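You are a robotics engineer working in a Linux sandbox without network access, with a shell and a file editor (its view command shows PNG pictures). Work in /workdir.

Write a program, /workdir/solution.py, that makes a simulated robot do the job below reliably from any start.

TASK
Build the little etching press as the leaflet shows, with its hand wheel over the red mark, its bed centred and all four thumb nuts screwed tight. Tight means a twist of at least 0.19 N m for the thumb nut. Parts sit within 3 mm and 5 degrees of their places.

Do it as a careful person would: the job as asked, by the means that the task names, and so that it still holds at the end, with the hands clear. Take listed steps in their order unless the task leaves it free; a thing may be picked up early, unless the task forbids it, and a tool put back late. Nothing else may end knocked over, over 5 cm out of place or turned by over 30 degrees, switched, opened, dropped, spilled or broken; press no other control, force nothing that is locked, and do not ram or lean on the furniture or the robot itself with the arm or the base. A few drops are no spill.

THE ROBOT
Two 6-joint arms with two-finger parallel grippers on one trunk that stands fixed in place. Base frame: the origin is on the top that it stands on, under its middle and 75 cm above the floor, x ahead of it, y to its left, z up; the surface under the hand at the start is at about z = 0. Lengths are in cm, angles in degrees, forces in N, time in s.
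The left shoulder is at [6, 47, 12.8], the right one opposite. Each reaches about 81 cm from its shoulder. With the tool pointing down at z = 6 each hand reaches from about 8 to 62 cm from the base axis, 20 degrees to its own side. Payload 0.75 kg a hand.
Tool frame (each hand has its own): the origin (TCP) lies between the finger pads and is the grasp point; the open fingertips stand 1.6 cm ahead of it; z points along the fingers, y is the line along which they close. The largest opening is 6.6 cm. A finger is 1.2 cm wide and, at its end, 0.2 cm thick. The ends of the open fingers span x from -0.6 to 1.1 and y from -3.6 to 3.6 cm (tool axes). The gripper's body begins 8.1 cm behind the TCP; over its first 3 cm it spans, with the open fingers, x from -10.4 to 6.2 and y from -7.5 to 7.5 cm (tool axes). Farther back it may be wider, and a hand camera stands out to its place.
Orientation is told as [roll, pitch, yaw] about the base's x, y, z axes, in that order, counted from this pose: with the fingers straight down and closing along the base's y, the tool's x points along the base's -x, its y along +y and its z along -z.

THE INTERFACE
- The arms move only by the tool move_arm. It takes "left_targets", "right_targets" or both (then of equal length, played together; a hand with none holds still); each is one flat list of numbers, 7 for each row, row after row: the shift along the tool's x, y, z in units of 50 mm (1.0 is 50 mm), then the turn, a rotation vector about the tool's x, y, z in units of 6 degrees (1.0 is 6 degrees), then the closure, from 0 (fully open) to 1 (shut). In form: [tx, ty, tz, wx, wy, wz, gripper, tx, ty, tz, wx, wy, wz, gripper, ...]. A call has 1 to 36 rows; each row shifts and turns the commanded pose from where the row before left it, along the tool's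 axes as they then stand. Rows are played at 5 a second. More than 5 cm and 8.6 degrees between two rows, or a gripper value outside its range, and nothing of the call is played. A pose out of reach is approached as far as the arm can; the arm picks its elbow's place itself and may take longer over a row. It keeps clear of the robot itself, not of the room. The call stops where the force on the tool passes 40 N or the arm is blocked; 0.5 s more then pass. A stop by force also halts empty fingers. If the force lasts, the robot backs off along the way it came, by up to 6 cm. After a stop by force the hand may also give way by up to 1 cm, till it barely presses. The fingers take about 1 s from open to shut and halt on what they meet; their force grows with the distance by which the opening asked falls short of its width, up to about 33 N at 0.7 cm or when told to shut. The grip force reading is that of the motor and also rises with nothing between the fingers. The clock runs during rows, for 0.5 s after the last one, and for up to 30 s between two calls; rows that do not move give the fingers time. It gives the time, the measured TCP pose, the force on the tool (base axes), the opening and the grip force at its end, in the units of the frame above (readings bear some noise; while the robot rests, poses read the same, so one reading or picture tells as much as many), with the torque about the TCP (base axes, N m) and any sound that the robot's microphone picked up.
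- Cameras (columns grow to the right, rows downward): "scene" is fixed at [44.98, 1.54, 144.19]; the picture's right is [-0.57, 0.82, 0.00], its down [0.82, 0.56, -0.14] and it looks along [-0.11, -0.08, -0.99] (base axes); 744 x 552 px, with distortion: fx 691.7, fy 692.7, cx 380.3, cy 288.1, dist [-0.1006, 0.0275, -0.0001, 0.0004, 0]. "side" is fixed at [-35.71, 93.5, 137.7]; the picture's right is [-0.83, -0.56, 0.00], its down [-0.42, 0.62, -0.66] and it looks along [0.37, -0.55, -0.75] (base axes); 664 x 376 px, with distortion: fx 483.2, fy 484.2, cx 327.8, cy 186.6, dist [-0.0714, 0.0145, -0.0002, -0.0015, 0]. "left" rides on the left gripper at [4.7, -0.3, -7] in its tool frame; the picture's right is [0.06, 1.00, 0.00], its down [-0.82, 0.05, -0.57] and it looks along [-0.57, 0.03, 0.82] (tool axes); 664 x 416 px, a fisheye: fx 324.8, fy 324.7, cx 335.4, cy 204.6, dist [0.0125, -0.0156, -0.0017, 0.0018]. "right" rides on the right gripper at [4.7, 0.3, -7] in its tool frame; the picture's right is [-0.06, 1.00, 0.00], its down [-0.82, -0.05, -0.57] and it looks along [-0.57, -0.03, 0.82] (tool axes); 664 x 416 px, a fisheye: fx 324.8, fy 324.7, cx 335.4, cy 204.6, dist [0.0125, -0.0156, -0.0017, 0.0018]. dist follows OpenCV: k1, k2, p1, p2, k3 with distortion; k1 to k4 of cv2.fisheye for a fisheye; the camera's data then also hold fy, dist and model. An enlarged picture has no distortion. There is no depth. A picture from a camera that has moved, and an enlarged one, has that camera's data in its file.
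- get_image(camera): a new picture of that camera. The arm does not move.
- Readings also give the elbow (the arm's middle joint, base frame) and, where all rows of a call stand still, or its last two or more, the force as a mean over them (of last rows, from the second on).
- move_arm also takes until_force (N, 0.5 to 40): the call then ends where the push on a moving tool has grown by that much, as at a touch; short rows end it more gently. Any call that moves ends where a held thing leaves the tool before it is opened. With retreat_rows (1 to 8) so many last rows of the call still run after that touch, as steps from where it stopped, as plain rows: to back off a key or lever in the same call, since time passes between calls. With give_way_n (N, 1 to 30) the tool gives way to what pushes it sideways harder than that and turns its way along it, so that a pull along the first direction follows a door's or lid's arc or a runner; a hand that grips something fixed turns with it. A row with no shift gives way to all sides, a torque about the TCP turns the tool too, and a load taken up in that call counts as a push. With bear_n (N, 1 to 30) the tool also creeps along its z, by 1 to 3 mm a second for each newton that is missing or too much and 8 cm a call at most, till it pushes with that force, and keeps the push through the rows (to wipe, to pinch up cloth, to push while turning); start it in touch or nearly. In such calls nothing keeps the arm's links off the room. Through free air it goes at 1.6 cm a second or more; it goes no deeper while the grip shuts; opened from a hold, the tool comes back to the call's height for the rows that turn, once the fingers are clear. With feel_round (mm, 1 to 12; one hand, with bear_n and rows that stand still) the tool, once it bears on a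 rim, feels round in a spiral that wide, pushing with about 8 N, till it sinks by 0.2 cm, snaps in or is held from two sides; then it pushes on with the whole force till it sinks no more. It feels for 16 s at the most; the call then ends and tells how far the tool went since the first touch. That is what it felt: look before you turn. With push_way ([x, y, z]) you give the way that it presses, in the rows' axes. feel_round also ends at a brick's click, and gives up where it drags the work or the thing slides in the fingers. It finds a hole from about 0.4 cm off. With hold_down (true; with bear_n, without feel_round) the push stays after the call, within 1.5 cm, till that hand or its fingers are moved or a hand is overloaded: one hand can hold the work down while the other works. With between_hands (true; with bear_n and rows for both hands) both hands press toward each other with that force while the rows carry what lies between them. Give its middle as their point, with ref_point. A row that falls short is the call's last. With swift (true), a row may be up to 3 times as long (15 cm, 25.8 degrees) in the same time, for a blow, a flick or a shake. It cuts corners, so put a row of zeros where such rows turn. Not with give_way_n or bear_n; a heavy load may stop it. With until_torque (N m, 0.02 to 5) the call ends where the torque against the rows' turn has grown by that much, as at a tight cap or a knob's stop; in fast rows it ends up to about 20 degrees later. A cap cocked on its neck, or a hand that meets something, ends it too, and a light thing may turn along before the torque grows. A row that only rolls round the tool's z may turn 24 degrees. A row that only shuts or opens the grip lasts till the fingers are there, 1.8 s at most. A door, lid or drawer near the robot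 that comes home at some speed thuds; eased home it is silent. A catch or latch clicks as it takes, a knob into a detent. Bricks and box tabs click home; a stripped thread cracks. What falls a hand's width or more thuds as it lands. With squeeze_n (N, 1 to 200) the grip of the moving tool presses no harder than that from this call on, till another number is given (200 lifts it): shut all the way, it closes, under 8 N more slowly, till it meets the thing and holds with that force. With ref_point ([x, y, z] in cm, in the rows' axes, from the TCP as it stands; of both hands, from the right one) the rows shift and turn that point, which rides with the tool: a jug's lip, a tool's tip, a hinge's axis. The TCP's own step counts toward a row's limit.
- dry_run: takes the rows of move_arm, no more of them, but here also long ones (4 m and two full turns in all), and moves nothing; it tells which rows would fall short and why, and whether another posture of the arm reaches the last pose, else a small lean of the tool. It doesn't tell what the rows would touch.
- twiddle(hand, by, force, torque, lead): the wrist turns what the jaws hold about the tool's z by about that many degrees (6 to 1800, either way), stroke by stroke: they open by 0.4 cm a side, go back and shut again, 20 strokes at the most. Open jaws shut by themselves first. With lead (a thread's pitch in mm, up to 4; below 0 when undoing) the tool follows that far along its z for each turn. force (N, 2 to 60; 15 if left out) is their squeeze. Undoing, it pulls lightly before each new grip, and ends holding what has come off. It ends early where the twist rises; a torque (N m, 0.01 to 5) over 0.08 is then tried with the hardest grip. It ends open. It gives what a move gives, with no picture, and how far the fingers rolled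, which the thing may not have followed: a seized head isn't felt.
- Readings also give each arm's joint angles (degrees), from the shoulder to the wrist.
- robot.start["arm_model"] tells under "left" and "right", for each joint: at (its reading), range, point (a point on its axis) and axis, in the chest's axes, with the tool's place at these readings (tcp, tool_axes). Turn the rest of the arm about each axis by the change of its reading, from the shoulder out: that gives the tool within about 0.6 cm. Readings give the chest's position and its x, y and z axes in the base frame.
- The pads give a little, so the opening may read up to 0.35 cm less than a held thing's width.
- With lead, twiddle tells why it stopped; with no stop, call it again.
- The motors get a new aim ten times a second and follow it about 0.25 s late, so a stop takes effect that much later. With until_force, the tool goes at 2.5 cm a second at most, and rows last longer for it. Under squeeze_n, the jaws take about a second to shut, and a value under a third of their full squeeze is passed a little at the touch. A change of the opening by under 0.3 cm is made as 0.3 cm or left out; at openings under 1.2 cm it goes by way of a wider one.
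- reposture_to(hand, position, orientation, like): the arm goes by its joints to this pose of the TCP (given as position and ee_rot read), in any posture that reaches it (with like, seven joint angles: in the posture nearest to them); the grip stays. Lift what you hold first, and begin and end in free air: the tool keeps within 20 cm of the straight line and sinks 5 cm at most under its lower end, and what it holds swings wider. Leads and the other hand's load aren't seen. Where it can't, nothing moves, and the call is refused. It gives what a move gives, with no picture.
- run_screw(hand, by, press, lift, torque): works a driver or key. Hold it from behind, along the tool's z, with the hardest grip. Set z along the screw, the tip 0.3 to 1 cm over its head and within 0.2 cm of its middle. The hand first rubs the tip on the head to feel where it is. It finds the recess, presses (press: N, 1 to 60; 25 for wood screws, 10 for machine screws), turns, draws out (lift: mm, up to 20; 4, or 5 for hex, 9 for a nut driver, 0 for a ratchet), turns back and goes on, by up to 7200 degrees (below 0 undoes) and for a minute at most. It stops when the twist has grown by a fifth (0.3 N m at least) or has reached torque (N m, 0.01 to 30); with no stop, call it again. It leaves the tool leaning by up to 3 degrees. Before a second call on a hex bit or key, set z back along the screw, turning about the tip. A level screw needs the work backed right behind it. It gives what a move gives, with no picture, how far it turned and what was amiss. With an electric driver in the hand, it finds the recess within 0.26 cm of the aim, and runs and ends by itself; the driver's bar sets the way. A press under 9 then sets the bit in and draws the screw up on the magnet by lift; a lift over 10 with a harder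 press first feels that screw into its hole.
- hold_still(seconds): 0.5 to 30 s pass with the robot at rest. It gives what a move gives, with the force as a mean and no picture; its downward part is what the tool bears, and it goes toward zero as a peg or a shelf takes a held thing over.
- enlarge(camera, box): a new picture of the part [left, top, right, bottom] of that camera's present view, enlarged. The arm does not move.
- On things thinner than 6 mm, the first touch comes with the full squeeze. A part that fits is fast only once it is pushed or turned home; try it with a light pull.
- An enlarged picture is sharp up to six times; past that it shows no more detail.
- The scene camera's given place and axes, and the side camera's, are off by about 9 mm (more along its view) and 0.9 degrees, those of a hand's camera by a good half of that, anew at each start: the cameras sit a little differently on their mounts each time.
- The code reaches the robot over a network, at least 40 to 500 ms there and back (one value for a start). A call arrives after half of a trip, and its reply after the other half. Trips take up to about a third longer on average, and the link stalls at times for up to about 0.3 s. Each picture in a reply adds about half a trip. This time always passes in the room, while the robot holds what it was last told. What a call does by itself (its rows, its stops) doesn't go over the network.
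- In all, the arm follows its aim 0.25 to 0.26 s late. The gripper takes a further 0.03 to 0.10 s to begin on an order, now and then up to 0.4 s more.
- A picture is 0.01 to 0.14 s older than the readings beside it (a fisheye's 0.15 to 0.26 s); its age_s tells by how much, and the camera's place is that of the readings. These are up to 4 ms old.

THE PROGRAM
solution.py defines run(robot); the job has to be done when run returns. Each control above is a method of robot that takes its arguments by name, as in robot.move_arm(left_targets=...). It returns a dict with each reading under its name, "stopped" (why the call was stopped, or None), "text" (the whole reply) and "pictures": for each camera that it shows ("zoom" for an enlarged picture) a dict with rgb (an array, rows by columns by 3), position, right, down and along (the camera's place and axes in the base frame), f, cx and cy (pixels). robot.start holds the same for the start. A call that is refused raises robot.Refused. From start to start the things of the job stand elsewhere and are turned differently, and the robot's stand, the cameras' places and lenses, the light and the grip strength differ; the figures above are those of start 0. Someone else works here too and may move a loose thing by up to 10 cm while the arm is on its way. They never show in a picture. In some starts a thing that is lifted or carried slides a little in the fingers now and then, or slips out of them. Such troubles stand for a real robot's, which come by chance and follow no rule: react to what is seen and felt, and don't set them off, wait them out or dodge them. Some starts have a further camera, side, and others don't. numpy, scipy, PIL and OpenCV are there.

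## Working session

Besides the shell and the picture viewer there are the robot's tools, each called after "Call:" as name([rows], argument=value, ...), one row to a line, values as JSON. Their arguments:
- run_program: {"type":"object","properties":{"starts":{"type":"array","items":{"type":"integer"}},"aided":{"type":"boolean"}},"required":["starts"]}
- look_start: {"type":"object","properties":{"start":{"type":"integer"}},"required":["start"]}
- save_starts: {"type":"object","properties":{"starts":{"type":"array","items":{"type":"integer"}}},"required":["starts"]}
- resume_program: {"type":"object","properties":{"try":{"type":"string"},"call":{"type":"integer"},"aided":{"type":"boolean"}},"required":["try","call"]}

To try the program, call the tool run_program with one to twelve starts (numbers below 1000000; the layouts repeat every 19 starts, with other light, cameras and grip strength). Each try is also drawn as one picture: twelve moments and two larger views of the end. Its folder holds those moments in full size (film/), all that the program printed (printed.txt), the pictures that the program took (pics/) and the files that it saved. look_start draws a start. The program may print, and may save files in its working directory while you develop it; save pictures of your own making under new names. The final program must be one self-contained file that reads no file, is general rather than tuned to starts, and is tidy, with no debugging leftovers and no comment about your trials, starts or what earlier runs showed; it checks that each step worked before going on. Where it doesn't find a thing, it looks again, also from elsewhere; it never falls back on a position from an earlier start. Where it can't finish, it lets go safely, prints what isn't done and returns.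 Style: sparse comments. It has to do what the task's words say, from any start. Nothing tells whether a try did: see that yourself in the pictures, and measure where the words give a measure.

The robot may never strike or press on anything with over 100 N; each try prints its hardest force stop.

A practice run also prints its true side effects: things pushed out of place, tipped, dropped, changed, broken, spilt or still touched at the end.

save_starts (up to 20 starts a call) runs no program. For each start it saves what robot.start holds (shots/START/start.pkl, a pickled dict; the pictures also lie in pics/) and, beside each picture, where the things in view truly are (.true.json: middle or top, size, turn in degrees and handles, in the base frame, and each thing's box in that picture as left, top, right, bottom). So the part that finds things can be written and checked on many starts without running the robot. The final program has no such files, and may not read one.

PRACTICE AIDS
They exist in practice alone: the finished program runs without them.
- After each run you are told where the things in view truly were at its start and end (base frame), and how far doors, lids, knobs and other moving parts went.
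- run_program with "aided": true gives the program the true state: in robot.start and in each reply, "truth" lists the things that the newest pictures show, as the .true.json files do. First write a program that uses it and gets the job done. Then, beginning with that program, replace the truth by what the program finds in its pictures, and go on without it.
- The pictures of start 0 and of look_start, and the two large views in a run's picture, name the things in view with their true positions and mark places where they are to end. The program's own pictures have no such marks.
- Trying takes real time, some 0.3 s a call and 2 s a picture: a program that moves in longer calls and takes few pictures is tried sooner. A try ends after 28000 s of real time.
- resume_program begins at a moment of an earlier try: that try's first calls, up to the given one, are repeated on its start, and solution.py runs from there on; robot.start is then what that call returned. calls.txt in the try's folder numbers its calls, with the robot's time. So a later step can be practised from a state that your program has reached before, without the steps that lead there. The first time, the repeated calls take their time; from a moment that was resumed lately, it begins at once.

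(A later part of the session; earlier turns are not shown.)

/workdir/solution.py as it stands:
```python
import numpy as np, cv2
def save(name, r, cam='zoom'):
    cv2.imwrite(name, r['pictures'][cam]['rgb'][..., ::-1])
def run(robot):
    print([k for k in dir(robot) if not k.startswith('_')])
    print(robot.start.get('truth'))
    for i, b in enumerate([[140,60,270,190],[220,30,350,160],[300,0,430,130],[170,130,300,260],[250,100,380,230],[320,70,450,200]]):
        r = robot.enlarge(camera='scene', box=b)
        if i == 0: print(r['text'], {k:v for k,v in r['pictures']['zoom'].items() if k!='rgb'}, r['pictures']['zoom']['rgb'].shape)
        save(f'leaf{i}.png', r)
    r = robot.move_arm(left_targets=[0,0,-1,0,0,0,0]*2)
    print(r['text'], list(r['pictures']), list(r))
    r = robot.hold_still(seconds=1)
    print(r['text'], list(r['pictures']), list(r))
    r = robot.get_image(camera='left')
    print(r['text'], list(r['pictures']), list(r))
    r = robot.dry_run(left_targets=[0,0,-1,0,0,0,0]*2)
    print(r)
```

```bash
cd /workdir; ls -R runs | head -60; cut -c1-1200 runs/002_start6/printed.txt; cat runs/002_start6/calls.txt
```

```text
runs:
002_start6

runs/002_start6:
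calls.txt
film
film.png
leaf0.png
leaf1.png
leaf2.png
leaf3.png
leaf4.png
leaf5.png
pics
printed.txt
solution.py

runs/002_start6/film:
00_0s.png
01_0s.png
02_0s.png
03_0s.png
04_0s.png
05_0s.png
06_4s.png
07_4s.png
08_4s.png
09_4s.png
10_4s.png
11_4s.png

runs/002_start6/pics:
000_left.json
000_left.png
000_right.json
000_right.png
000_scene.json
000_scene.png
000_side.json
000_side.png
001_zoom.json
001_zoom.png
002_zoom.json
002_zoom.png
003_zoom.json
003_zoom.png
004_zoom.json
004_zoom.png
005_zoom.json
005_zoom.png
006_zoom.json
006_zoom.png
009_left.json
009_left.png
['Refused', 'start']
[{'name': 'bearing block', 'centre': [27.3, 15.0, 2.3], 'size': [1.8, 8.4, 3.0], 'yaw': -27.0, 'tilt': 0, 'foot_top_z': [0.8, 3.8]}, {'name': 'bearing block', 'centre': [22.0, 25.1, 2.3], 'size': [1.8, 8.4, 3.0], 'yaw': -91.0, 'tilt': 0, 'foot_top_z': [0.8, 3.8]}, {'name': 'bearing block', 'centre': [46.8, 4.2, 2.3], 'size': [1.8, 8.4, 3.0], 'yaw': -4.0, 'tilt': 0, 'foot_top_z': [0.8, 3.8]}, {'name': 'bearing block', 'centre': [47.4, 14.1, 2.3], 'size': [1.8, 8.4, 3.0], 'yaw': -30.0, 'tilt': 0, 'foot_top_z': [0.8, 3.8]}, {'name': 'lower press roller', 'centre': [37.9, 17.0, 2.6], 'size': [3.0, 3.0, 12.0], 'yaw': 180.0, 'tilt': 90, 'foot_top_z': [0.9, 4.3]}, {'name': 'thin bed roller', 'centre': [35.8, 32.0, 2.0], 'size': [1.6, 1.6, 7.8], 'yaw': 180.0, 'tilt': 90, 'foot_top_z': [1.1, 2.9]}, {'name': 'thin bed roller', 'centre': [41.8, 32.0, 2.0], 'size': [1.6, 1.6, 7.8], 'yaw': 180.0, 'tilt': 90, 'foot_top_z': [1.1, 2.9]}, {'name': 'spacer sleeve', 'centre': [27.2, -21.6, 1.5], 'size': [1.6, 1.6, 1.4], 'yaw': 164.0, 'tilt': 0, 'foot_top_z': [0.8, 2.2]}, {'name': 'spacer sleeve', 'centre': [45.3, -28.6, 1.5], 'size': [1.6, 1.6, 1.4], 'yaw': -125.0, 'tilt': 0, 'foot_top_z': [0.8, 2.2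]
4.08 times; it has an f, cx and cy of its own {'position': array([  0.47,  14.  , 110.52]), 'right': array([-0.4185, -0.9082,  0.    ]), 'down': array([-0.8618,  0.3971, -0.3157]), 'along': array([ 0.2867, -0.1321, -0.9489]), 'f': 2645.5, 'cx': 1100.6, 'cy': 952.7, 'age_s': 0.046} (552, 744, 3)
clock: 1.7
left_position: [28.59, 2.68, 26.87]
left_ee_rot: [0.8, 0.6, -0.4]
left_wrist_force: [-0.6, 1.9, -0.1]
left_ft_torque: [-0.03, -0.04, -0.04]
left_grip_width: 6.59
left_gripper_force: 0.0
left_joint angles: [62.9, 43.5, 0.0, 13.5, 0.2, 124.1, 62.6]
left_elbow: [17.38, 24.81, 30.52]
left hand out of reach, approached as far as the arm can: row 1 (row 1: joint 5 at its end (1 is at the shoulder); short by 0.6 cm and 0.0 degrees)
right_position: [33.71, -37.82, 24.61]
right_ee_rot: [-0.5, 1.2, 0.1]
right_wrist_force: [-0.6, 0.3, -0.1]
right_ft_torque: [0.01, -0.02, 0.04]
right_grip_width: 6.59
right_gripper_force: 0.0
right_joint angles: [18.4, -11.8, 0.0, 99.6, -0.1, 93.6, 18.2]
right_elbow: [5.71, -47.08, 43.39]
left joints allow a turn about the tool's z of: [230.0, -110.0]
chest position: [-0.0, -0.01, 12.79]
chest axes: [[1.0, 0.0, 0.0], [0.0, 1.0, 0.0], [0.0, 0.0, 1.0]] [] ['stopped', 'text', 'clock', 'left_position', 'left_ee_rot', 'left_wrist_force', 'left_ft_torque', 'left_grip_width', 'left_gripper_force', 'left_joint angles', 'left_elbow', 'left hand out of reach, approached as far as the arm can', 'right_position', 'right_ee_rot', 'right_wrist_force', 'right_ft_torque', 'right_grip_width', 'right_gripper_force', 'right_joint angles', 'right_elbow', "left joints allow a turn about the tool's z of", 'chest position', 'chest axes', 'truth', 'pictures']
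clock: 3.3
left_position: [28.62, 2.7, 26.85]
left_ee_rot: [0.9, 0.5, -0.4]
left_wrist_force: [-0.7, 2.3, 0.0]
left_mean force: [-0.67, 1.63, -0.46]
left_ft_torque: [-0.04, 0.01, -0.05]
left_grip_width: 6.59
left_gripper_force: 0.1
left_joint angles: [62.9, 43.2, 0.0, 14.1, 0.1, 123.8, 62.6]
left_elbow: [17.3, 24.8, 30.61]
right_position: [33.72, -37.82, 24.61]
right_ee_rot: [-0.5, 1.2, 0.1]
right_wrist_force: [-0.4, -0.7, -0.2]
right_mean force: [-0.88, -0.25, -0.44]
right_ft_torque: [0.03, -0.03, -0.03]
right_grip_width: 6.59
right_gripper_force: 0.0
right_joint angles: [18.4, -11.8, 0.0, 99.6, -0.1, 93.6, 18.2]
right_elbow: [5.71, -47.08, 43.39]
chest position: [-0.0, -0.01, 12.79]
chest axes: [[1.0, 0.0, 0.0], [0.0, 1.0, 0.0], [0.0, 0.0, 1.0]] [] ['stopped', 'text', 'clock', 'left_position', 'left_ee_rot', 'left_wrist_force', 'left_mean force', 'left_ft_torque', 'left_grip_width', 'left_gripper_force', 'left_joint angles', 'left_elbow', 'right_position', 'right_ee_rot', 'right_wrist_force', 'right_mean force', 'right_ft_torque', 'right_grip_width', 'right_gripper_force', 'right_joint angles', 'right_elbow', 'chest position', 'chest axes', 'truth', 'pictures']
taken ['left'] ['stopped', 'text', 'taken', 'truth', 'pictures']
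{'stopped': None, 'text': 'left hand would fall short: row 1, 2 (row 1: joint 5 at its end (1 is at the shoulder); short by 4.9 cm and 0.0 degrees; no clear posture reaches the last pose from here)', 'left hand would fall short': 'row 1, 2 (row 1: joint 5 at its end (1 is at the shoulder); short by 4.9 cm and 0.0 degrees; no clear posture reaches the last pose from here)', 'truth': [{'name': 'bearing block', 'centre': [27.3, 15.0, 2.3], 'size': [1.8, 8.4, 3.0], 'yaw': -27.0, 'tilt': 0, 'foot_top_z': [0.8, 3.8]}, {'name': 'bearing block', 'centre': [22.0, 25.1, 2.3], 'size': [1.8, 8.4, 3.0], 'yaw': -91.0, 'tilt': 0, 'foot_top_z': [0.8, 3.8]}, {'name': 'bearing block', 'centre': [46.8, 4.2, 2.3], 'size': [1.8, 8.4, 3.0], 'yaw': -4.0, 'tilt': 0, 'foot_top_z': [0.8, 3.8]}, {'name': 'bearing block', 'centre': [47.4, 14.1, 2.3], 'size': [1.8, 8.4, 3.0], 'yaw': -30.0, 'tilt': 0, 'foot_top_z': [0.8, 3.8]}, {'name': 'lower press roller', 'centre': [37.9, 17.0, 2.6], 'size': [3.0, 3.0, 12.0], 'yaw': 180.0, 'tilt': 90, 'foot_top_z': [0.9, 4.3]}, {'name': 'thin bed roller', 'centre': [35.8, 32.0, 2.0], 'size': [1.6, 1.6, 7.8], 'yaw': 180.0, 'tilt': 90, 'foot_top_z': [1.1, 2.9]}, {'name': 'thin
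1 0.1 s enlarge
2 0.2 s enlarge
3 0.3 s enlarge
4 0.5 s enlarge
5 0.6 s enlarge
6 0.8 s enlarge
7 1.7 s move_arm
8 3.3 s hold_still
9 3.4 s get_image
10 3.5 s dry_run
```

```bash
cd /workdir; python3 -c "
import cv2, numpy as np
ims=[cv2.imread(f'runs/002_start6/leaf{i}.png') for i in range(6)]
print([i.shape for i in ims])
cv2.imwrite('pics/leaf.png',np.vstack([np.hstack(ims[:3]),np.hstack(ims[3:])]))
"
```

```text
[(552, 744, 3), (552, 744, 3), (552, 744, 3), (552, 744, 3), (552, 744, 3), (552, 744, 3)]
```

View /workdir/pics/leaf.png

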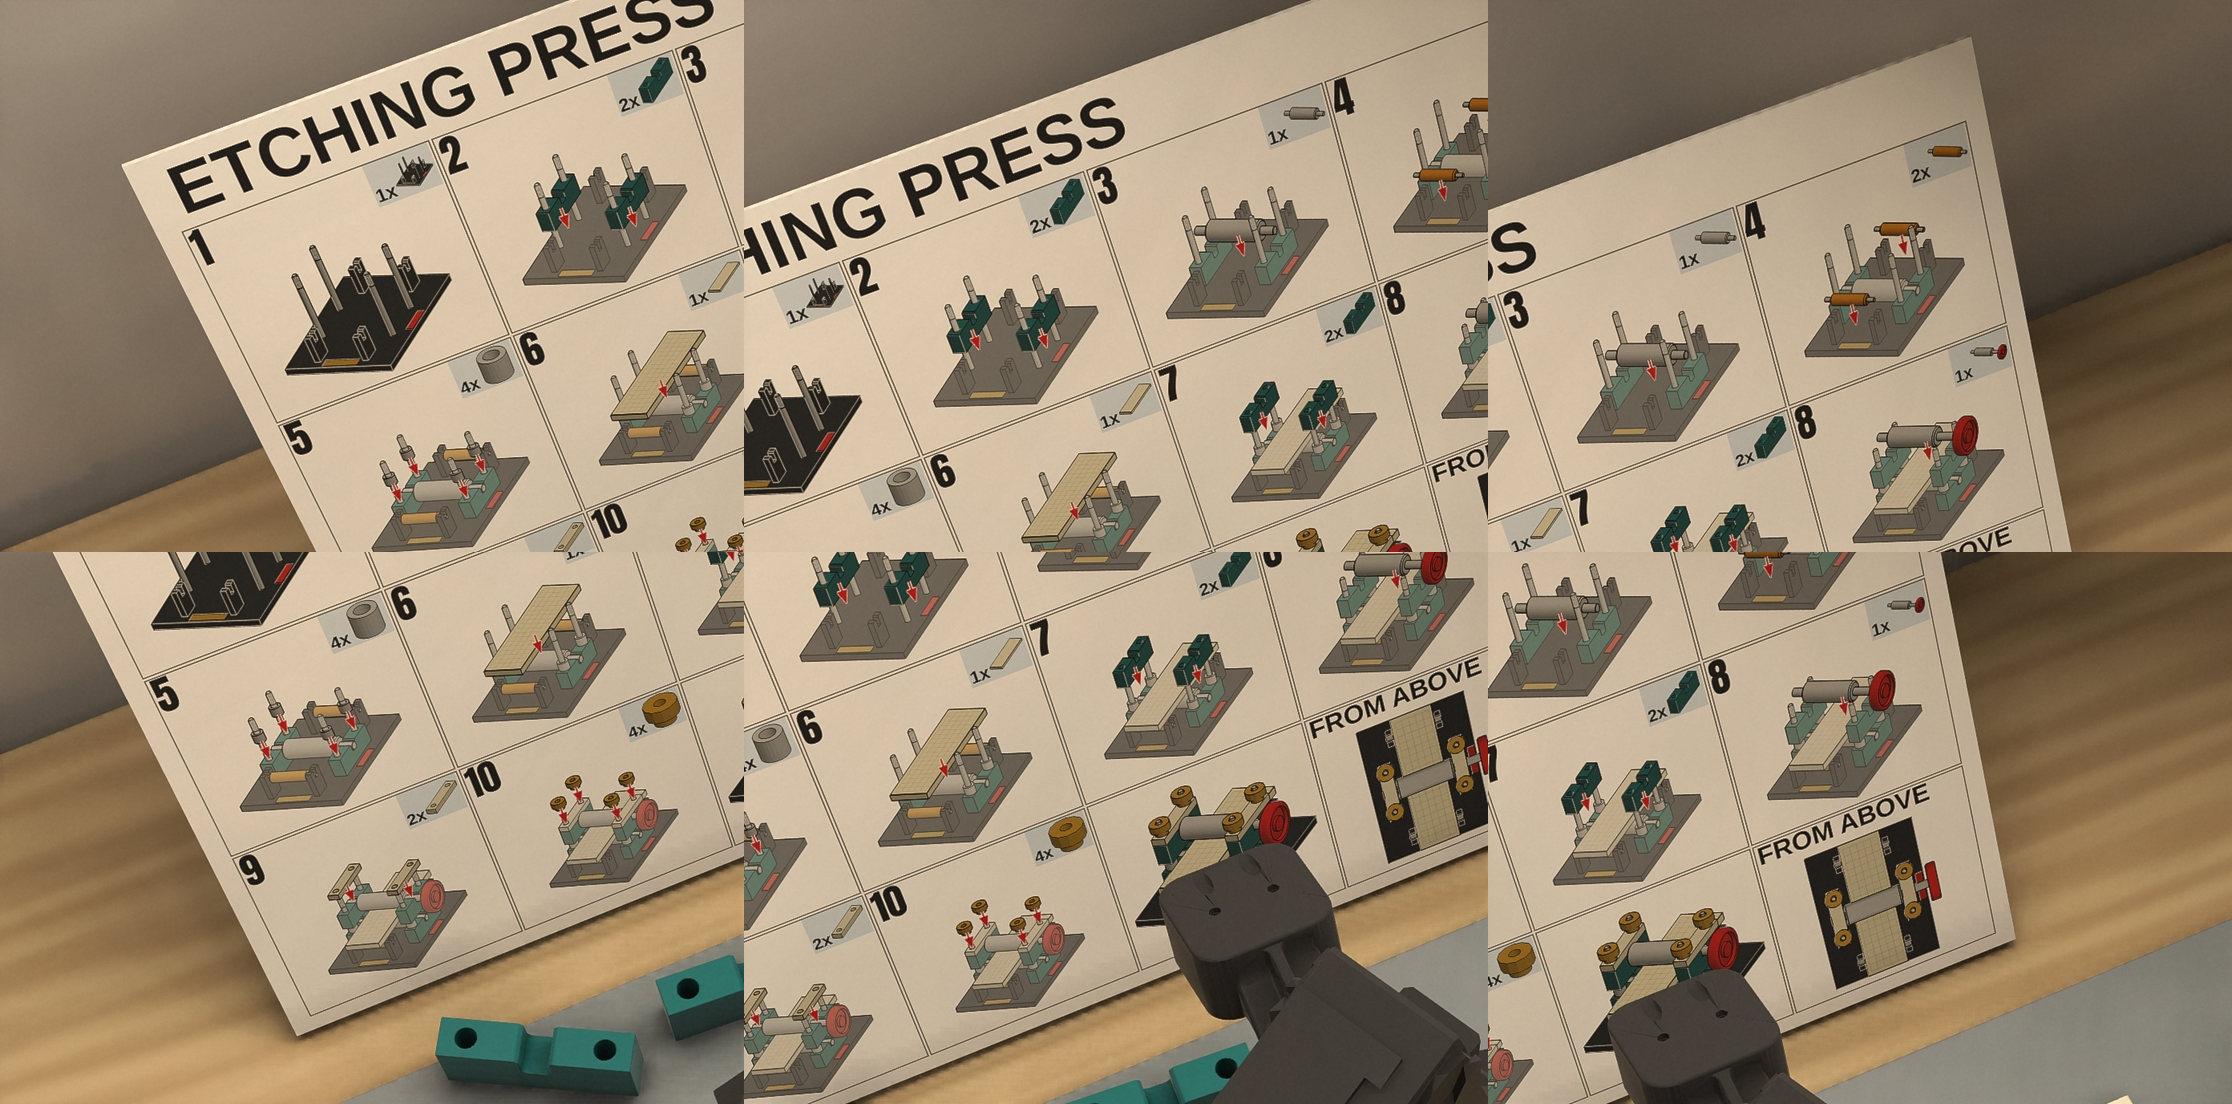

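View /workdir/runs/002_start6/film.png

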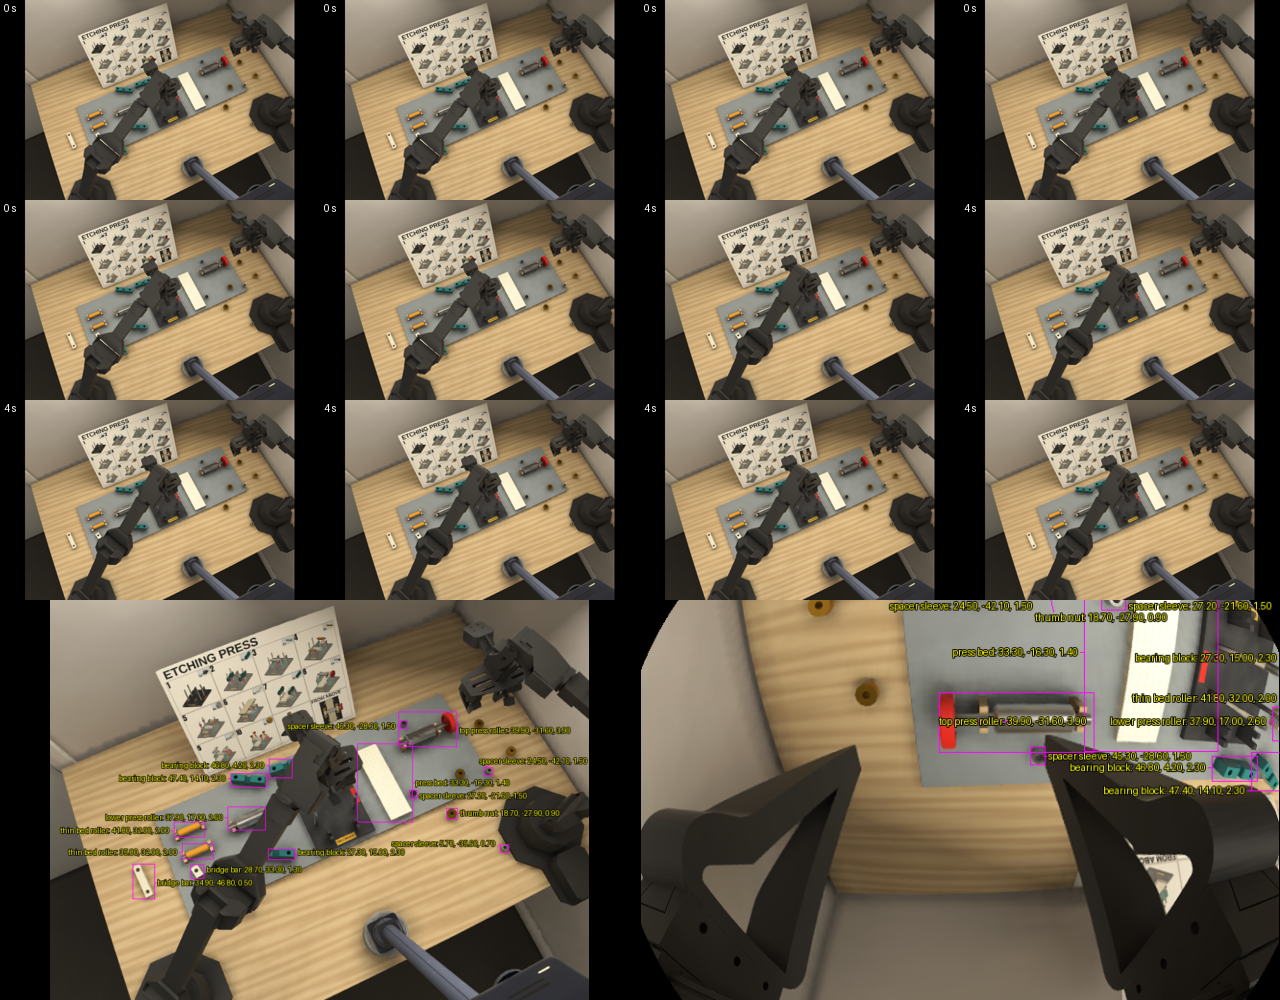

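```bash
cd /workdir; python3 -c "
import pickle, numpy as np
for s in range(19):
    d=pickle.load(open(f'shots/{s}/start.pkl','rb'))
    p=d['pictures']
    print(s, p['scene']['position'], p['scene']['f'], p['side']['position'], p['side']['f'], p['left']['f'], p['left']['cx'], p['left']['cy'], p['left']['dist'], p['right']['f'], p['left']['rgb'].shape, d['arm_model']['left']['point'][0], d['left_joint angles'])
"; cat runs/002_start6/pics/001_zoom.json
```

```text
0 [ 44.98   1.54 144.19] 691.7 [-35.71  93.5  137.7 ] 483.2 324.8 335.4 204.6 [ 0.0125 -0.0156 -0.0017  0.0018] 324.8 (416, 664, 3) [6.0, 47.0, -4.8] [56.3, 46.4, 0.0, 18.1, 0.1, 116.9, 55.9]
1 [-9.01 99.53 90.88] 691.7 [57.05 57.91 82.94] 360.9 324.8 335.4 204.6 [ 0.0125 -0.0156 -0.0017  0.0018] 324.8 (416, 664, 3) [6.0, 47.0, -4.8] [55.8, 39.9, 0.0, 30.3, 0.1, 111.1, 55.5]
2 [-22.12 -36.32  89.71] 621.1 [-33.79  69.28 116.03] 483.2 324.8 335.4 204.6 [ 0.0125 -0.0156 -0.0017  0.0018] 324.8 (416, 664, 3) [6.0, 47.0, -4.8] [63.1, 33.6, 0.0, 41.7, 0.1, 106.1, 62.6]
3 [-32.81  88.16  90.39] 691.7 [  7.73 -26.66 109.17] 416.3 324.8 335.4 204.6 [ 0.0125 -0.0156 -0.0017  0.0018] 324.8 (416, 664, 3) [6.0, 47.0, -4.8] [55.5, 37.1, 0.0, 35.5, 0.1, 108.9, 55.1]
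4 [-2.7  44.23 85.65] 527.3 [ 51.97  72.25 111.13] 483.2 324.8 335.4 204.6 [ 0.0125 -0.0156 -0.0017  0.0018] 324.8 (416, 664, 3) [6.0, 47.0, -4.8] [63.3, 35.7, 0.0, 37.9, 0.0, 107.7, 62.8]
5 [ 9.2900e+00 -9.0000e-02  1.0901e+02] 651.5 [ -4.79  63.05 122.2 ] 483.2 324.8 335.4 204.6 [ 0.0125 -0.0156 -0.0017  0.0018] 324.8 (416, 664, 3) [6.0, 47.0, -4.8] [64.2, 44.8, 0.0, 20.7, 0.0, 115.4, 63.6]
6 [  0.47  14.   110.52] 649.2 [-28.82  73.93 110.78] 483.2 324.8 335.4 204.6 [ 0.0125 -0.0156 -0.0017  0.0018] 324.8 (416, 664, 3) [6.0, 47.0, -4.8] [63.0, 32.7, 0.0, 43.2, 0.1, 105.4, 62.5]
7 [-26.86  68.8  117.01] 691.7 [34.89 80.66 68.93] 374.2 324.8 335.4 204.6 [ 0.0125 -0.0156 -0.0017  0.0018] 324.8 (416, 664, 3) [6.0, 47.0, -4.8] [55.1, 34.2, 0.0, 40.5, 0.1, 106.7, 54.7]
8 [ -4.91  22.32 108.34] 664.1 [61.06 63.13 79.79] 384.6 324.8 335.4 204.6 [ 0.0125 -0.0156 -0.0017  0.0018] 324.8 (416, 664, 3) [6.0, 47.0, -4.8] [0.3, -2.7, 0.0, 82.1, -0.1, 101.7, 0.2]
9 [-26.05  86.67 106.94] 691.7 [ 47.59  97.11 106.89] 446.0 324.8 335.4 204.6 [ 0.0125 -0.0156 -0.0017  0.0018] 324.8 (416, 664, 3) [6.0, 47.0, -4.8] [63.8, 39.7, 0.0, 30.7, 0.1, 111.0, 63.3]
10 [ 57.69 108.26  95.71] 691.7 [-27.38 101.98  95.75] 483.2 324.8 335.4 204.6 [ 0.0125 -0.0156 -0.0017  0.0018] 324.8 (416, 664, 3) [6.0, 47.0, -4.8] [62.8, 43.6, 0.0, 13.8, 0.1, 123.8, 62.5]
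11 [  9.35   0.47 112.14] 650.1 [53.1  65.98 72.23] 360.9 324.8 335.4 204.6 [ 0.0125 -0.0156 -0.0017  0.0018] 324.8 (416, 664, 3) [6.0, 47.0, -4.8] [63.7, 38.9, 0.0, 32.2, 0.0, 110.3, 63.2]
12 [  7.55   6.15 108.93] 659.9 [-68.6  110.82  98.53] 483.2 324.8 335.4 204.6 [ 0.0125 -0.0156 -0.0017  0.0018] 324.8 (416, 664, 3) [6.0, 47.0, -4.8] [63.2, 34.6, 0.0, 39.8, 0.1, 106.9, 62.7]
13 [-21.05 101.6   88.35] 691.7 [51.76 71.78 69.71] 362.2 324.8 335.4 204.6 [ 0.0125 -0.0156 -0.0017  0.0018] 324.8 (416, 664, 3) [6.0, 47.0, -4.8] [63.9, 40.5, 0.0, 29.2, 0.1, 111.6, 63.4]
14 [-16.7   52.23  89.88] 643.0 [57.06 45.61 98.52] 380.9 324.8 335.4 204.6 [ 0.0125 -0.0156 -0.0017  0.0018] 324.8 (416, 664, 3) [6.0, 47.0, -4.8] [0.2, -2.9, 0.0, 83.3, -0.1, 100.7, -0.1]
15 [-3.99 58.13 85.61] 577.4 [-45.67 144.79  64.3 ] 483.2 324.8 335.4 204.6 [ 0.0125 -0.0156 -0.0017  0.0018] 324.8 (416, 664, 3) [6.0, 47.0, -4.8] [54.9, 33.0, 0.0, 42.7, 0.0, 105.7, 54.5]
16 [-35.1   58.95  71.63] 621.9 [-78.15 106.18 110.89] 483.2 324.8 335.4 204.6 [ 0.0125 -0.0156 -0.0017  0.0018] 324.8 (416, 664, 3) [6.0, 47.0, -4.8] [0.3, -3.8, 0.0, 90.9, -0.1, 94.0, 0.3]
17 [-18.74  86.93  91.8 ] 691.7 [ 54.87  69.12 120.61] 448.4 324.8 335.4 204.6 [ 0.0125 -0.0156 -0.0017  0.0018] 324.8 (416, 664, 3) [6.0, 47.0, -4.8] [63.1, 34.5, 0.0, 40.1, 0.1, 106.8, 62.7]
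18 [ 18.44  78.06 119.01] 668.8 [  2.81   6.8  110.95] 483.2 324.8 335.4 204.6 [ 0.0125 -0.0156 -0.0017  0.0018] 324.8 (416, 664, 3) [6.0, 47.0, -4.8] [55.3, 35.8, 0.0, 37.7, 0.1, 107.9, 54.9]
{"position": [0.47, 14.0, 110.52], "right": [-0.4185, -0.9082, 0.0], "down": [-0.8618, 0.3971, -0.3157], "along": [0.2867, -0.1321, -0.9489], "f": 2645.5, "cx": 1100.6, "cy": 952.7, "age_s": 0.046}
```

```bash
mkdir -p /workdir/dev; cd /workdir; cat > dev/lib0.py <<'E'
import numpy as np, cv2, pickle, time
from scipy.spatial.transform import Rotation as Rot
np.set_printoptions(precision=2, suppress=True, linewidth=200)
R0 = np.diag([-1., 1, -1])
def rpy(r, p, y): return Rot.from_euler('xyz', [r, p, y], degrees=True).as_matrix() @ R0
def torpy(R): return Rot.from_matrix(R @ R0).as_euler('xyz', degrees=True)
def rv(R): return np.degrees(Rot.from_matrix(R).as_rotvec())
def rot(v): return Rot.from_rotvec(np.radians(v)).as_matrix()
class B:
    def __init__(s, robot):
        s.r = robot; s.last = robot.start; s.log = []; s.g = {'left': 0, 'right': 0}
    def pose(s, h): return np.array(s.last[h + '_position']), rpy(*s.last[h + '_ee_rot'])
    def rows(s, h, p0, Ra, p1, Rb, step=2.5, turn=7):
        w = rv(Ra.T @ Rb)
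        n = max(1, int(np.ceil(max(np.linalg.norm(p1 - p0) / step, np.linalg.norm(w) / turn))))
        out = []
        for i in range(n):
            R = Ra @ rot(w * i / n)
            out.append(list(R.T @ (p1 - p0) / n / 5) + list(w / n / 6) + [s.g[h]])
        return out
    def play(s, h, rows, **k):
        for i in range(0, len(rows), 36):
            s.last = s.r.move_arm(**{h + '_targets': [float(x) for r in rows[i:i+36] for x in r]}, **k)
            if s.last['stopped']: print('STOP', s.last['stopped']); break
        for kk in s.last:
            if 'reach' in kk or 'short' in kk: print(kk, s.last[kk])
        return s.last
    def go(s, h, p, o, hold=1, **k):
        p0, Ra = s.pose(h)
        rows = s.rows(h, p0, Ra, np.array(p, float), rpy(*o)) + [[0]*6 + [s.g[h]]] * hold
        s.play(h, rows, **k); s.show(h, f'go {p} {o}')
    def show(s, h, m=''):
        L = s.last
        print(f"{L['clock']:6.1f} {m} -> {L[h+'_position']} {L[h+'_ee_rot']} F{L[h+'_wrist_force']} q{L[h+'_joint angles']} w{L[h+'_grip_width']}")
    def pic(s, cam, name, box=None):
        r = s.r.get_image(camera=cam) if box is None else s.r.enlarge(camera=cam, box=box)
        p = r['pictures'][cam if box is None else 'zoom']
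        cv2.imwrite(name + '.png', p['rgb'][..., ::-1])
        s.log.append(dict(name=name, cam=cam, box=box, pic={k: v for k, v in p.items() if k != 'rgb'}, read={k: v for k, v in s.last.items() if k != 'pictures'}, truth=r.get('truth')))
        pickle.dump(s.log, open('log.pkl', 'wb'))
        return p
E
cat dev/lib0.py > solution.py; cat >> solution.py <<'E'
def run(robot):
    b = B(robot); t0 = time.time()
    for h in ('left','right'): b.show(h)
    for i in range(3):
        b.play('left', [[0]*7]*2); b.show('left', 'zero')
    b.go('left', [30, 20, 22], [0, 0, 0])
    for i in range(3):
        b.play('left', [[0]*7]*2); b.show('left', 'zero')
    for i in range(8):
        b.play('left', [[0.02,0,0,0,0,0,0],[0]*7]); b.show('left', 'x+1mm')
    for i in range(8):
        b.play('left', [[-0.02,0,0,0,0,0,0],[0]*7]); b.show('left', 'x-1mm')
    for i in range(8):
        b.play('left', [[0,0,0.02,0,0,0,0],[0]*7]); b.show('left', 'z+1mm')
    for i in range(8):
        b.play('left', [[0,0,-0.02,0,0,0,0],[0]*7]); b.show('left', 'z-1mm')
    for i in range(8):
        b.play('left', [[0,0,0,0.05,0,0,0],[0]*7]); b.show('left', 'wx+.3')
    print('wall', time.time() - t0)
    b.pic('left', 'a0')
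    b.go('left', [40, -3, 18], [0, 0, 0])
    b.pic('left', 'a1')
    b.pic('left', 'a1z', [166, 0, 498, 208])
    print('wall', time.time() - t0)
    b.go('left', [36, 5, 15], [0, 0, -90])
    b.pic('left', 'a2')
    b.go('left', [36, 8, 15], [0, 0, -90])
    b.go('left', [36, 8, 12], [-20, 0, -90])
    b.pic('left', 'a3')
    b.go('left', [36, 8, 15], [0, 0, -90])
    b.go('left', [30, 15, 20], [0, 0, 0])
    b.g['left'] = 1
    b.play('left', [[0]*6+[1]]*2); b.show('left', 'shut')
    b.pic('left', 'a4')
    b.pic('left', 'a4z', [249, 156, 415, 260])
    print('wall', time.time() - t0)
E
```

```text
(no output)
```

Call:
run_program(starts=[8])

```text
start 8: the program ran to its end; ended at 69 s after 61 calls; force stops 0; side effects: none; picture: runs/003_start8/film.png
truly, at the start (base frame, cm): bearing block middle [27.3, 6.5, 2.3], turned -90.0 degrees; bearing block middle [27.3, 11.5, 2.3], turned -90.0 degrees; bearing block middle [25.6, 15.5, 2.3], turned -88.0 degrees; bearing block middle [45.6, 16.3, 2.3], turned 174.0 degrees; lower press roller middle [37.9, 12.0, 2.6], turned -180.0 degrees; thin bed roller middle [35.8, 27.0, 2.0], turned -180.0 degrees; thin bed roller middle [41.8, 27.0, 2.0], turned -180.0 degrees; spacer sleeve middle [18.6, -8.5, 0.7], turned -165.0 degrees; spacer sleeve middle [18.6, -15.9, 0.7], turned 171.0 degrees; spacer sleeve middle [24.3, -46.3, 1.5], turned -138.0 degrees; spacer sleeve middle [18.2, -50.0, 0.7], turned -130.0 degrees; press bed middle [40.8, -19.9, 1.4], turned -97.0 degrees; top press roller middle [39.9, -36.6, 3.9], turned -180.0 degrees; bridge bar middle [35.0, 37.2, 0.5], turned 90.0 degrees; bridge bar middle [27.0, 27.0, 1.3], turned -105.0 degrees; thumb nut middle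 [47.3, -10.0, 1.7], turned 160.0 degrees
truly, at the end (base frame, cm): bearing block middle [27.3, 6.5, 2.3], turned -90.0 degrees; bearing block middle [27.3, 11.5, 2.3], turned -90.0 degrees; bearing block middle [25.6, 15.5, 2.3], turned -88.0 degrees; bearing block middle [45.6, 16.3, 2.3], turned 174.0 degrees; lower press roller middle [37.9, 12.0, 2.6], turned -180.0 degrees; thin bed roller middle [35.8, 27.0, 2.0], turned -180.0 degrees; thin bed roller middle [41.8, 27.0, 2.0], turned -180.0 degrees; spacer sleeve middle [18.6, -8.5, 0.7], turned -165.0 degrees; spacer sleeve middle [18.6, -15.9, 0.7], turned 171.0 degrees; spacer sleeve middle [24.3, -46.3, 1.5], turned -138.0 degrees; spacer sleeve middle [18.2, -50.0, 0.7], turned -130.0 degrees; press bed middle [40.8, -19.9, 1.4], turned -97.0 degrees; top press roller middle [39.9, -36.6, 3.9], turned -180.0 degrees; bridge bar middle [35.0, 37.2, 0.5], turned 90.0 degrees; bridge bar middle [27.0, 27.0, 1.3], turned -105.0 degrees; thumb nut middle [47.3, -10.0, 1.7], turned 160.0 degrees
.2 z-1mm -> [29.85, 20.05, 21.33] [1.1, -0.1, 0.0] F[-2.3, 2.1, -2.1] q[48.9, 0.7, 0.0, 92.1, -0.7, 88.1, 48.9] w6.6
  42.2 z-1mm -> [29.8, 20.12, 21.41] [1.3, 0.1, 0.0] F[-1.8, 1.7, -1.6] q[48.9, 0.7, 0.0, 91.9, -0.8, 88.4, 48.9] w6.6
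  43.3 z-1mm -> [29.82, 20.12, 21.44] [1.2, 0.0, 0.0] F[-1.9, 1.2, -1.3] q[48.9, 0.7, 0.0, 91.9, -0.8, 88.5, 48.8] w6.6
  44.4 wx+.3 -> [29.83, 20.1, 21.46] [1.2, 0.0, 0.0] F[-0.1, -0.5, -0.4] q[48.9, 0.7, 0.0, 91.8, -0.7, 88.4, 48.8] w6.6
  45.5 wx+.3 -> [29.91, 19.97, 21.47] [0.8, -0.2, -0.1] F[0.3, -0.9, 0.3] q[48.9, 0.7, 0.0, 91.8, -0.7, 88.1, 48.8] w6.6
  46.5 wx+.3 -> [29.91, 19.98, 21.48] [0.8, -0.2, -0.1] F[0.2, -1.1, 0.2] q[48.9, 0.6, 0.0, 91.8, -0.7, 88.1, 48.8] w6.6
  47.5 wx+.3 -> [30.04, 19.82, 21.49] [0.0, -0.1, -0.1] F[1.3, -3.4, 0.6] q[48.6, 0.6, 0.0, 91.8, -0.1, 87.5, 48.5] w6.6
  48.6 wx+.3 -> [30.03, 19.83, 21.49] [0.0, -0.1, -0.1] F[1.1, -2.1, 2.0] q[48.6, 0.6, 0.0, 91.8, -0.1, 87.5, 48.5] w6.6
  49.6 wx+.3 -> [30.12, 19.82, 21.44] [-0.5, -0.3, -0.1] F[2.0, -3.6, 2.0] q[48.4, 0.4, 0.0, 92.2, 0.2, 86.9, 48.2] w6.6
  50.6 wx+.3 -> [30.12, 19.85, 21.46] [-0.7, -0.2, 0.0] F[2.4, -2.5, 1.3] q[48.2, 0.3, 0.0, 92.2, 0.4, 86.9, 48.1] w6.6
  51.7 wx+.3 -> [30.05, 19.81, 21.47] [-0.8, 0.0, 0.0] F[2.0, -2.2, 0.3] q[48.2, 0.3, 0.0, 92.3, 0.6, 86.9, 48.1] w6.6
wall 40.80441331863403
left hand out of reach, approached as far as the arm can row 9 (row 9: the arm is stretched; short by 1.4 cm and 0.0 degrees)
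  54.5 go [40, -3, 18] [0, 0, 0] -> [37.86, 2.62, 19.32] [-0.7, -0.2, -0.1] F[-2.2, 3.2, -1.2] q[54.2, 49.7, 0.0, 17.5, 0.3, 112.1, 54.2] w6.6
wall 46.36284589767456
  58.4 go [36, 5, 15] [0, 0, -90] -> [36.12, 4.95, 14.02] [-0.5, 0.6, -89.4] F[4.0, -5.7, 1.0] q[54.4, 34.8, 0.0, 55.4, 0.0, 90.7, -35.0] w6.6
  59.9 go [36, 8, 15] [0, 0, -90] -> [35.74, 7.71, 15.03] [0.2, -0.1, -90.3] F[2.9, -4.3, 1.0] q[52.9, 27.8, 0.0, 65.2, -0.1, 86.9, -37.4] w6.6
  61.3 go [36, 8, 12] [-20, 0, -90] -> [35.95, 8.39, 12.83] [-19.4, -0.2, -90.3] F[-5.3, 4.3, -1.3] q[46.5, 38.1, 0.0, 54.0, 14.3, 101.1, -42.7] w6.6
  63.0 go [36, 8, 15] [0, 0, -90] -> [36.31, 7.9, 14.26] [-0.7, 0.1, -90.2] F[3.8, -4.7, -0.1] q[52.0, 29.0, 0.0, 64.7, 0.5, 86.9, -38.2] w6.6
  66.4 go [30, 15, 20] [0, 0, 0] -> [30.02, 14.91, 20.13] [-0.2, -0.5, 0.2] F[3.5, -2.7, 1.3] q[53.4, 7.8, 0.0, 85.3, -0.3, 86.5, 53.6] w6.6
  68.3 shut -> [29.99, 14.92, 20.12] [-0.2, -0.5, 0.3] F[2.5, -2.2, 1.1] q[53.4, 7.7, 0.0, 85.4, -0.3, 86.5, 53.6] w0.0
wall 61.703580141067505
```

```bash
cd /workdir; cat runs/*_start8/printed.txt
```

```text
   0.0  -> [39.59, 46.88, 28.56] [0.1, 1.2, 0.1] F[-0.5, -0.6, -0.4] q[0.3, -2.7, 0.0, 82.1, -0.1, 101.7, 0.2] w6.6
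   0.0  -> [35.42, -47.04, 29.37] [-0.1, 1.0, -0.3] F[0.0, 0.7, 0.0] q[0.0, -10.6, 0.0, 89.1, -0.1, 102.5, 0.2] w6.6
   1.0 zero -> [39.61, 46.84, 28.56] [0.0, 1.2, 0.0] F[-0.2, 0.3, -0.8] q[0.3, -2.7, 0.0, 82.1, 0.1, 101.7, 0.2] w6.6
   2.1 zero -> [39.61, 46.84, 28.56] [0.0, 1.2, 0.0] F[-0.1, 0.2, -1.0] q[0.3, -2.7, 0.0, 82.1, 0.1, 101.7, 0.2] w6.6
   3.1 zero -> [39.61, 46.84, 28.56] [0.0, 1.2, 0.0] F[0.6, 0.0, 0.5] q[0.3, -2.7, 0.0, 82.1, 0.1, 101.7, 0.2] w6.6
   6.3 go [30, 20, 22] [0, 0, 0] -> [29.96, 20.38, 21.59] [1.2, 0.1, -0.1] F[-1.3, 2.3, -1.4] q[48.4, 0.4, 0.0, 91.8, -0.7, 88.7, 48.3] w6.6
   7.4 zero -> [29.97, 20.36, 21.61] [1.1, 0.1, -0.1] F[-2.5, 2.4, -1.4] q[48.4, 0.4, 0.0, 91.8, -0.7, 88.7, 48.3] w6.6
   8.4 zero -> [29.98, 20.34, 21.62] [1.1, 0.0, -0.1] F[-2.5, 1.8, -1.3] q[48.4, 0.5, 0.0, 91.8, -0.7, 88.7, 48.3] w6.6
   9.5 zero -> [29.99, 20.33, 21.64] [1.1, 0.0, -0.1] F[-1.6, 2.4, -0.1] q[48.4, 0.5, 0.0, 91.7, -0.7, 88.7, 48.3] w6.6
  10.5 x+1mm -> [30.01, 20.33, 21.66] [1.1, 0.0, 0.0] F[-1.8, 1.8, -1.0] q[48.4, 0.5, 0.0, 91.7, -0.7, 88.7, 48.4] w6.6
  11.6 x+1mm -> [30.01, 20.32, 21.66] [1.1, 0.0, 0.0] F[1.0, 1.3, -0.6] q[48.4, 0.5, 0.0, 91.7, -0.7, 88.6, 48.4] w6.6
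  12.6 x+1mm -> [29.93, 20.21, 21.66] [1.0, -0.1, 0.0] F[-0.1, 0.2, -0.4] q[48.6, 0.5, 0.0, 91.7, -0.7, 88.6, 48.6] w6.6
  13.6 x+1mm -> [29.82, 20.1, 21.65] [1.0, -0.1, 0.0] F[0.8, -0.6, 1.2] q[48.9, 0.5, 0.0, 91.7, -0.7, 88.6, 48.8] w6.6
  14.7 x+1mm -> [29.81, 20.1, 21.65] [1.0, -0.1, 0.0] F[0.9, -1.2, 0.8] q[48.9, 0.5, 0.0, 91.7, -0.7, 88.6, 48.8] w6.6
  15.7 x+1mm -> [29.72, 20.0, 21.64] [1.0, -0.1, 0.0] F[1.9, -1.6, 0.9] q[49.1, 0.4, 0.0, 91.7, -0.7, 88.6, 49.0] w6.6
  16.8 x+1mm -> [29.7, 20.0, 21.63] [1.0, -0.1, 0.0] F[2.8, -2.4, 1.1] q[49.1, 0.4, 0.0, 91.8, -0.7, 88.5, 49.0] w6.6
  17.8 x+1mm -> [29.52, 20.03, 21.48] [1.2, 0.0, 0.0] F[2.4, -2.6, 1.4] q[49.3, 0.4, 0.0, 92.1, -0.7, 88.5, 49.3] w6.6
  18.8 x-1mm -> [29.51, 20.03, 21.48] [1.2, 0.0, 0.0] F[1.4, -1.6, 0.3] q[49.3, 0.4, 0.0, 92.1, -0.7, 88.5, 49.3] w6.6
  19.8 x-1mm -> [29.5, 20.04, 21.48] [1.2, 0.0, 0.0] F[1.6, -0.8, 0.0] q[49.3, 0.4, 0.0, 92.2, -0.7, 88.5, 49.3] w6.6
  20.9 x-1mm -> [29.5, 20.03, 21.49] [1.2, 0.0, 0.0] F[0.4, 0.1, -1.5] q[49.4, 0.4, 0.0, 92.1, -0.7, 88.5, 49.3] w6.6
  21.9 x-1mm -> [29.5, 20.03, 21.5] [1.2, 0.0, 0.0] F[-0.8, 0.2, -1.4] q[49.4, 0.3, 0.0, 92.1, -0.7, 88.5, 49.3] w6.6
  22.9 x-1mm -> [29.51, 20.02, 21.51] [1.2, 0.0, -0.1] F[-1.0, 0.5, -0.3] q[49.3, 0.4, 0.0, 92.1, -0.7, 88.5, 49.3] w6.6
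  24.1 x-1mm -> [29.56, 20.0, 21.58] [1.1, 0.0, -0.1] F[-1.8, 2.6, -1.2] q[49.3, 0.4, 0.0, 91.9, -0.7, 88.6, 49.2] w6.6
  25.2 x-1mm -> [29.64, 20.1, 21.6] [1.1, 0.0, -0.1] F[-2.1, 0.5, -2.0] q[49.1, 0.4, 0.0, 91.9, -0.7, 88.6, 49.0] w6.6
  26.4 x-1mm -> [29.73, 20.04, 21.66] [1.1, -0.1, -0.1] F[-2.3, 2.0, -2.7] q[49.1, 0.5, 0.0, 91.6, -0.7, 88.6, 49.0] w6.6
  27.4 z+1mm -> [29.77, 20.02, 21.67] [1.0, -0.2, -0.1] F[-1.3, 2.0, -0.5] q[49.0, 0.5, 0.0, 91.6, -0.7, 88.6, 48.9] w6.6
  28.5 z+1mm -> [29.84, 19.96, 21.65] [0.9, -0.2, -0.1] F[-1.1, 0.8, -0.9] q[49.0, 0.6, 0.0, 91.6, -0.7, 88.4, 48.9] w6.6
  29.7 z+1mm -> [29.9, 19.9, 21.61] [0.7, -0.4, -0.1] F[-0.3, 0.0, 0.4] q[49.0, 0.6, 0.0, 91.6, -0.7, 88.2, 48.9] w6.6
  30.8 z+1mm -> [29.91, 19.9, 21.6] [0.7, -0.4, -0.1] F[-0.1, 0.1, 1.0] q[49.0, 0.6, 0.0, 91.6, -0.7, 88.1, 48.9] w6.6
  31.9 z+1mm -> [29.94, 19.85, 21.58] [0.6, -0.5, -0.1] F[0.5, -1.1, 1.0] q[49.0, 0.6, 0.0, 91.7, -0.7, 87.9, 48.9] w6.6
  32.9 z+1mm -> [29.99, 19.84, 21.53] [0.5, -0.6, -0.1] F[0.3, -1.3, 2.0] q[49.0, 0.6, 0.0, 91.8, -0.7, 87.6, 48.9] w6.6
  34.0 z+1mm -> [29.99, 19.84, 21.36] [0.5, -0.6, -0.1] F[0.0, -1.2, 0.9] q[49.0, 0.6, 0.0, 92.1, -0.7, 87.4, 48.9] w6.6
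  35.0 z+1mm -> [29.96, 19.88, 21.22] [0.6, -0.5, -0.1] F[0.9, -2.0, 1.3] q[49.0, 0.6, 0.0, 92.3, -0.7, 87.2, 48.9] w6.6
  36.0 z-1mm -> [29.96, 19.89, 21.2] [0.6, -0.5, -0.1] F[0.6, -1.3, 0.7] q[48.9, 0.6, 0.0, 92.4, -0.7, 87.2, 48.9] w6.6
  37.1 z-1mm -> [29.89, 19.94, 21.19] [0.8, -0.3, -0.1] F[-1.4, 0.7, -0.9] q[48.9, 0.6, 0.0, 92.4, -0.7, 87.4, 48.9] w6.6
  38.1 z-1mm -> [29.9, 19.94, 21.19] [0.8, -0.3, -0.1] F[-1.2, 0.9, 0.1] q[48.9, 0.6, 0.0, 92.4, -0.7, 87.4, 48.9] w6.6
  39.1 z-1mm -> [29.9, 20.02, 21.2] [0.9, -0.2, -0.1] F[-1.7, 0.8, -2.1] q[48.9, 0.6, 0.0, 92.4, -0.7, 87.6, 48.9] w6.6
  40.2 z-1mm -> [29.84, 20.06, 21.31] [1.1, 0.0, 0.0] F[-1.5, 2.0, -1.8] q[48.9, 0.6, 0.0, 92.2, -0.7, 88.1, 48.9] w6.6
  41.2 z-1mm -> [29.85, 20.05, 21.33] [1.1, -0.1, 0.0] F[-2.3, 2.1, -2.1] q[48.9, 0.7, 0.0, 92.1, -0.7, 88.1, 48.9] w6.6
  42.2 z-1mm -> [29.8, 20.12, 21.41] [1.3, 0.1, 0.0] F[-1.8, 1.7, -1.6] q[48.9, 0.7, 0.0, 91.9, -0.8, 88.4, 48.9] w6.6
  43.3 z-1mm -> [29.82, 20.12, 21.44] [1.2, 0.0, 0.0] F[-1.9, 1.2, -1.3] q[48.9, 0.7, 0.0, 91.9, -0.8, 88.5, 48.8] w6.6
  44.4 wx+.3 -> [29.83, 20.1, 21.46] [1.2, 0.0, 0.0] F[-0.1, -0.5, -0.4] q[48.9, 0.7, 0.0, 91.8, -0.7, 88.4, 48.8] w6.6
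  45.5 wx+.3 -> [29.91, 19.97, 21.47] [0.8, -0.2, -0.1] F[0.3, -0.9, 0.3] q[48.9, 0.7, 0.0, 91.8, -0.7, 88.1, 48.8] w6.6
  46.5 wx+.3 -> [29.91, 19.98, 21.48] [0.8, -0.2, -0.1] F[0.2, -1.1, 0.2] q[48.9, 0.6, 0.0, 91.8, -0.7, 88.1, 48.8] w6.6
  47.5 wx+.3 -> [30.04, 19.82, 21.49] [0.0, -0.1, -0.1] F[1.3, -3.4, 0.6] q[48.6, 0.6, 0.0, 91.8, -0.1, 87.5, 48.5] w6.6
  48.6 wx+.3 -> [30.03, 19.83, 21.49] [0.0, -0.1, -0.1] F[1.1, -2.1, 2.0] q[48.6, 0.6, 0.0, 91.8, -0.1, 87.5, 48.5] w6.6
  49.6 wx+.3 -> [30.12, 19.82, 21.44] [-0.5, -0.3, -0.1] F[2.0, -3.6, 2.0] q[48.4, 0.4, 0.0, 92.2, 0.2, 86.9, 48.2] w6.6
  50.6 wx+.3 -> [30.12, 19.85, 21.46] [-0.7, -0.2, 0.0] F[2.4, -2.5, 1.3] q[48.2, 0.3, 0.0, 92.2, 0.4, 86.9, 48.1] w6.6
  51.7 wx+.3 -> [30.05, 19.81, 21.47] [-0.8, 0.0, 0.0] F[2.0, -2.2, 0.3] q[48.2, 0.3, 0.0, 92.3, 0.6, 86.9, 48.1] w6.6
wall 40.80441331863403
left hand out of reach, approached as far as the arm can row 9 (row 9: the arm is stretched; short by 1.4 cm and 0.0 degrees)
  54.5 go [40, -3, 18] [0, 0, 0] -> [37.86, 2.62, 19.32] [-0.7, -0.2, -0.1] F[-2.2, 3.2, -1.2] q[54.2, 49.7, 0.0, 17.5, 0.3, 112.1, 54.2] w6.6
wall 46.36284589767456
  58.4 go [36, 5, 15] [0, 0, -90] -> [36.12, 4.95, 14.02] [-0.5, 0.6, -89.4] F[4.0, -5.7, 1.0] q[54.4, 34.8, 0.0, 55.4, 0.0, 90.7, -35.0] w6.6
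  59.9 go [36, 8, 15] [0, 0, -90] -> [35.74, 7.71, 15.03] [0.2, -0.1, -90.3] F[2.9, -4.3, 1.0] q[52.9, 27.8, 0.0, 65.2, -0.1, 86.9, -37.4] w6.6
  61.3 go [36, 8, 12] [-20, 0, -90] -> [35.95, 8.39, 12.83] [-19.4, -0.2, -90.3] F[-5.3, 4.3, -1.3] q[46.5, 38.1, 0.0, 54.0, 14.3, 101.1, -42.7] w6.6
  63.0 go [36, 8, 15] [0, 0, -90] -> [36.31, 7.9, 14.26] [-0.7, 0.1, -90.2] F[3.8, -4.7, -0.1] q[52.0, 29.0, 0.0, 64.7, 0.5, 86.9, -38.2] w6.6
  66.4 go [30, 15, 20] [0, 0, 0] -> [30.02, 14.91, 20.13] [-0.2, -0.5, 0.2] F[3.5, -2.7, 1.3] q[53.4, 7.8, 0.0, 85.3, -0.3, 86.5, 53.6] w6.6
  68.3 shut -> [29.99, 14.92, 20.12] [-0.2, -0.5, 0.3] F[2.5, -2.2, 1.1] q[53.4, 7.7, 0.0, 85.4, -0.3, 86.5, 53.6] w0.0
wall 61.703580141067505
```

```bash
cd /workdir; cat > dev/mont.py <<'E'
import sys, cv2, numpy as np
out, ncol, scale = sys.argv[1], int(sys.argv[2]), float(sys.argv[3])
ims=[]
for f in sys.argv[4:]:
    im=cv2.imread(f)
    if im is None: print('missing',f); continue
    im=cv2.resize(im,None,fx=scale,fy=scale,interpolation=cv2.INTER_AREA if scale<1 else cv2.INTER_CUBIC)
    cv2.putText(im,f.split('/')[-1][:-4],(5,16),0,0.55,(0,255,0),1); ims.append(im)
H=max(i.shape[0] for i in ims); W=max(i.shape[1] for i in ims)
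ims=[cv2.copyMakeBorder(i,0,H-i.shape[0],0,W-i.shape[1],0) for i in ims]
while len(ims)%ncol: ims.append(np.zeros_like(ims[0]))
cv2.imwrite(out,np.vstack([np.hstack(ims[i:i+ncol]) for i in range(0,len(ims),ncol)]))
E
R=runs/003_start8; python3 dev/mont.py pics/m.png 3 1 $R/a1.png $R/a1z.png $R/a2.png $R/a3.png $R/a4.png $R/a4z.png
```

```text
(no output)
```

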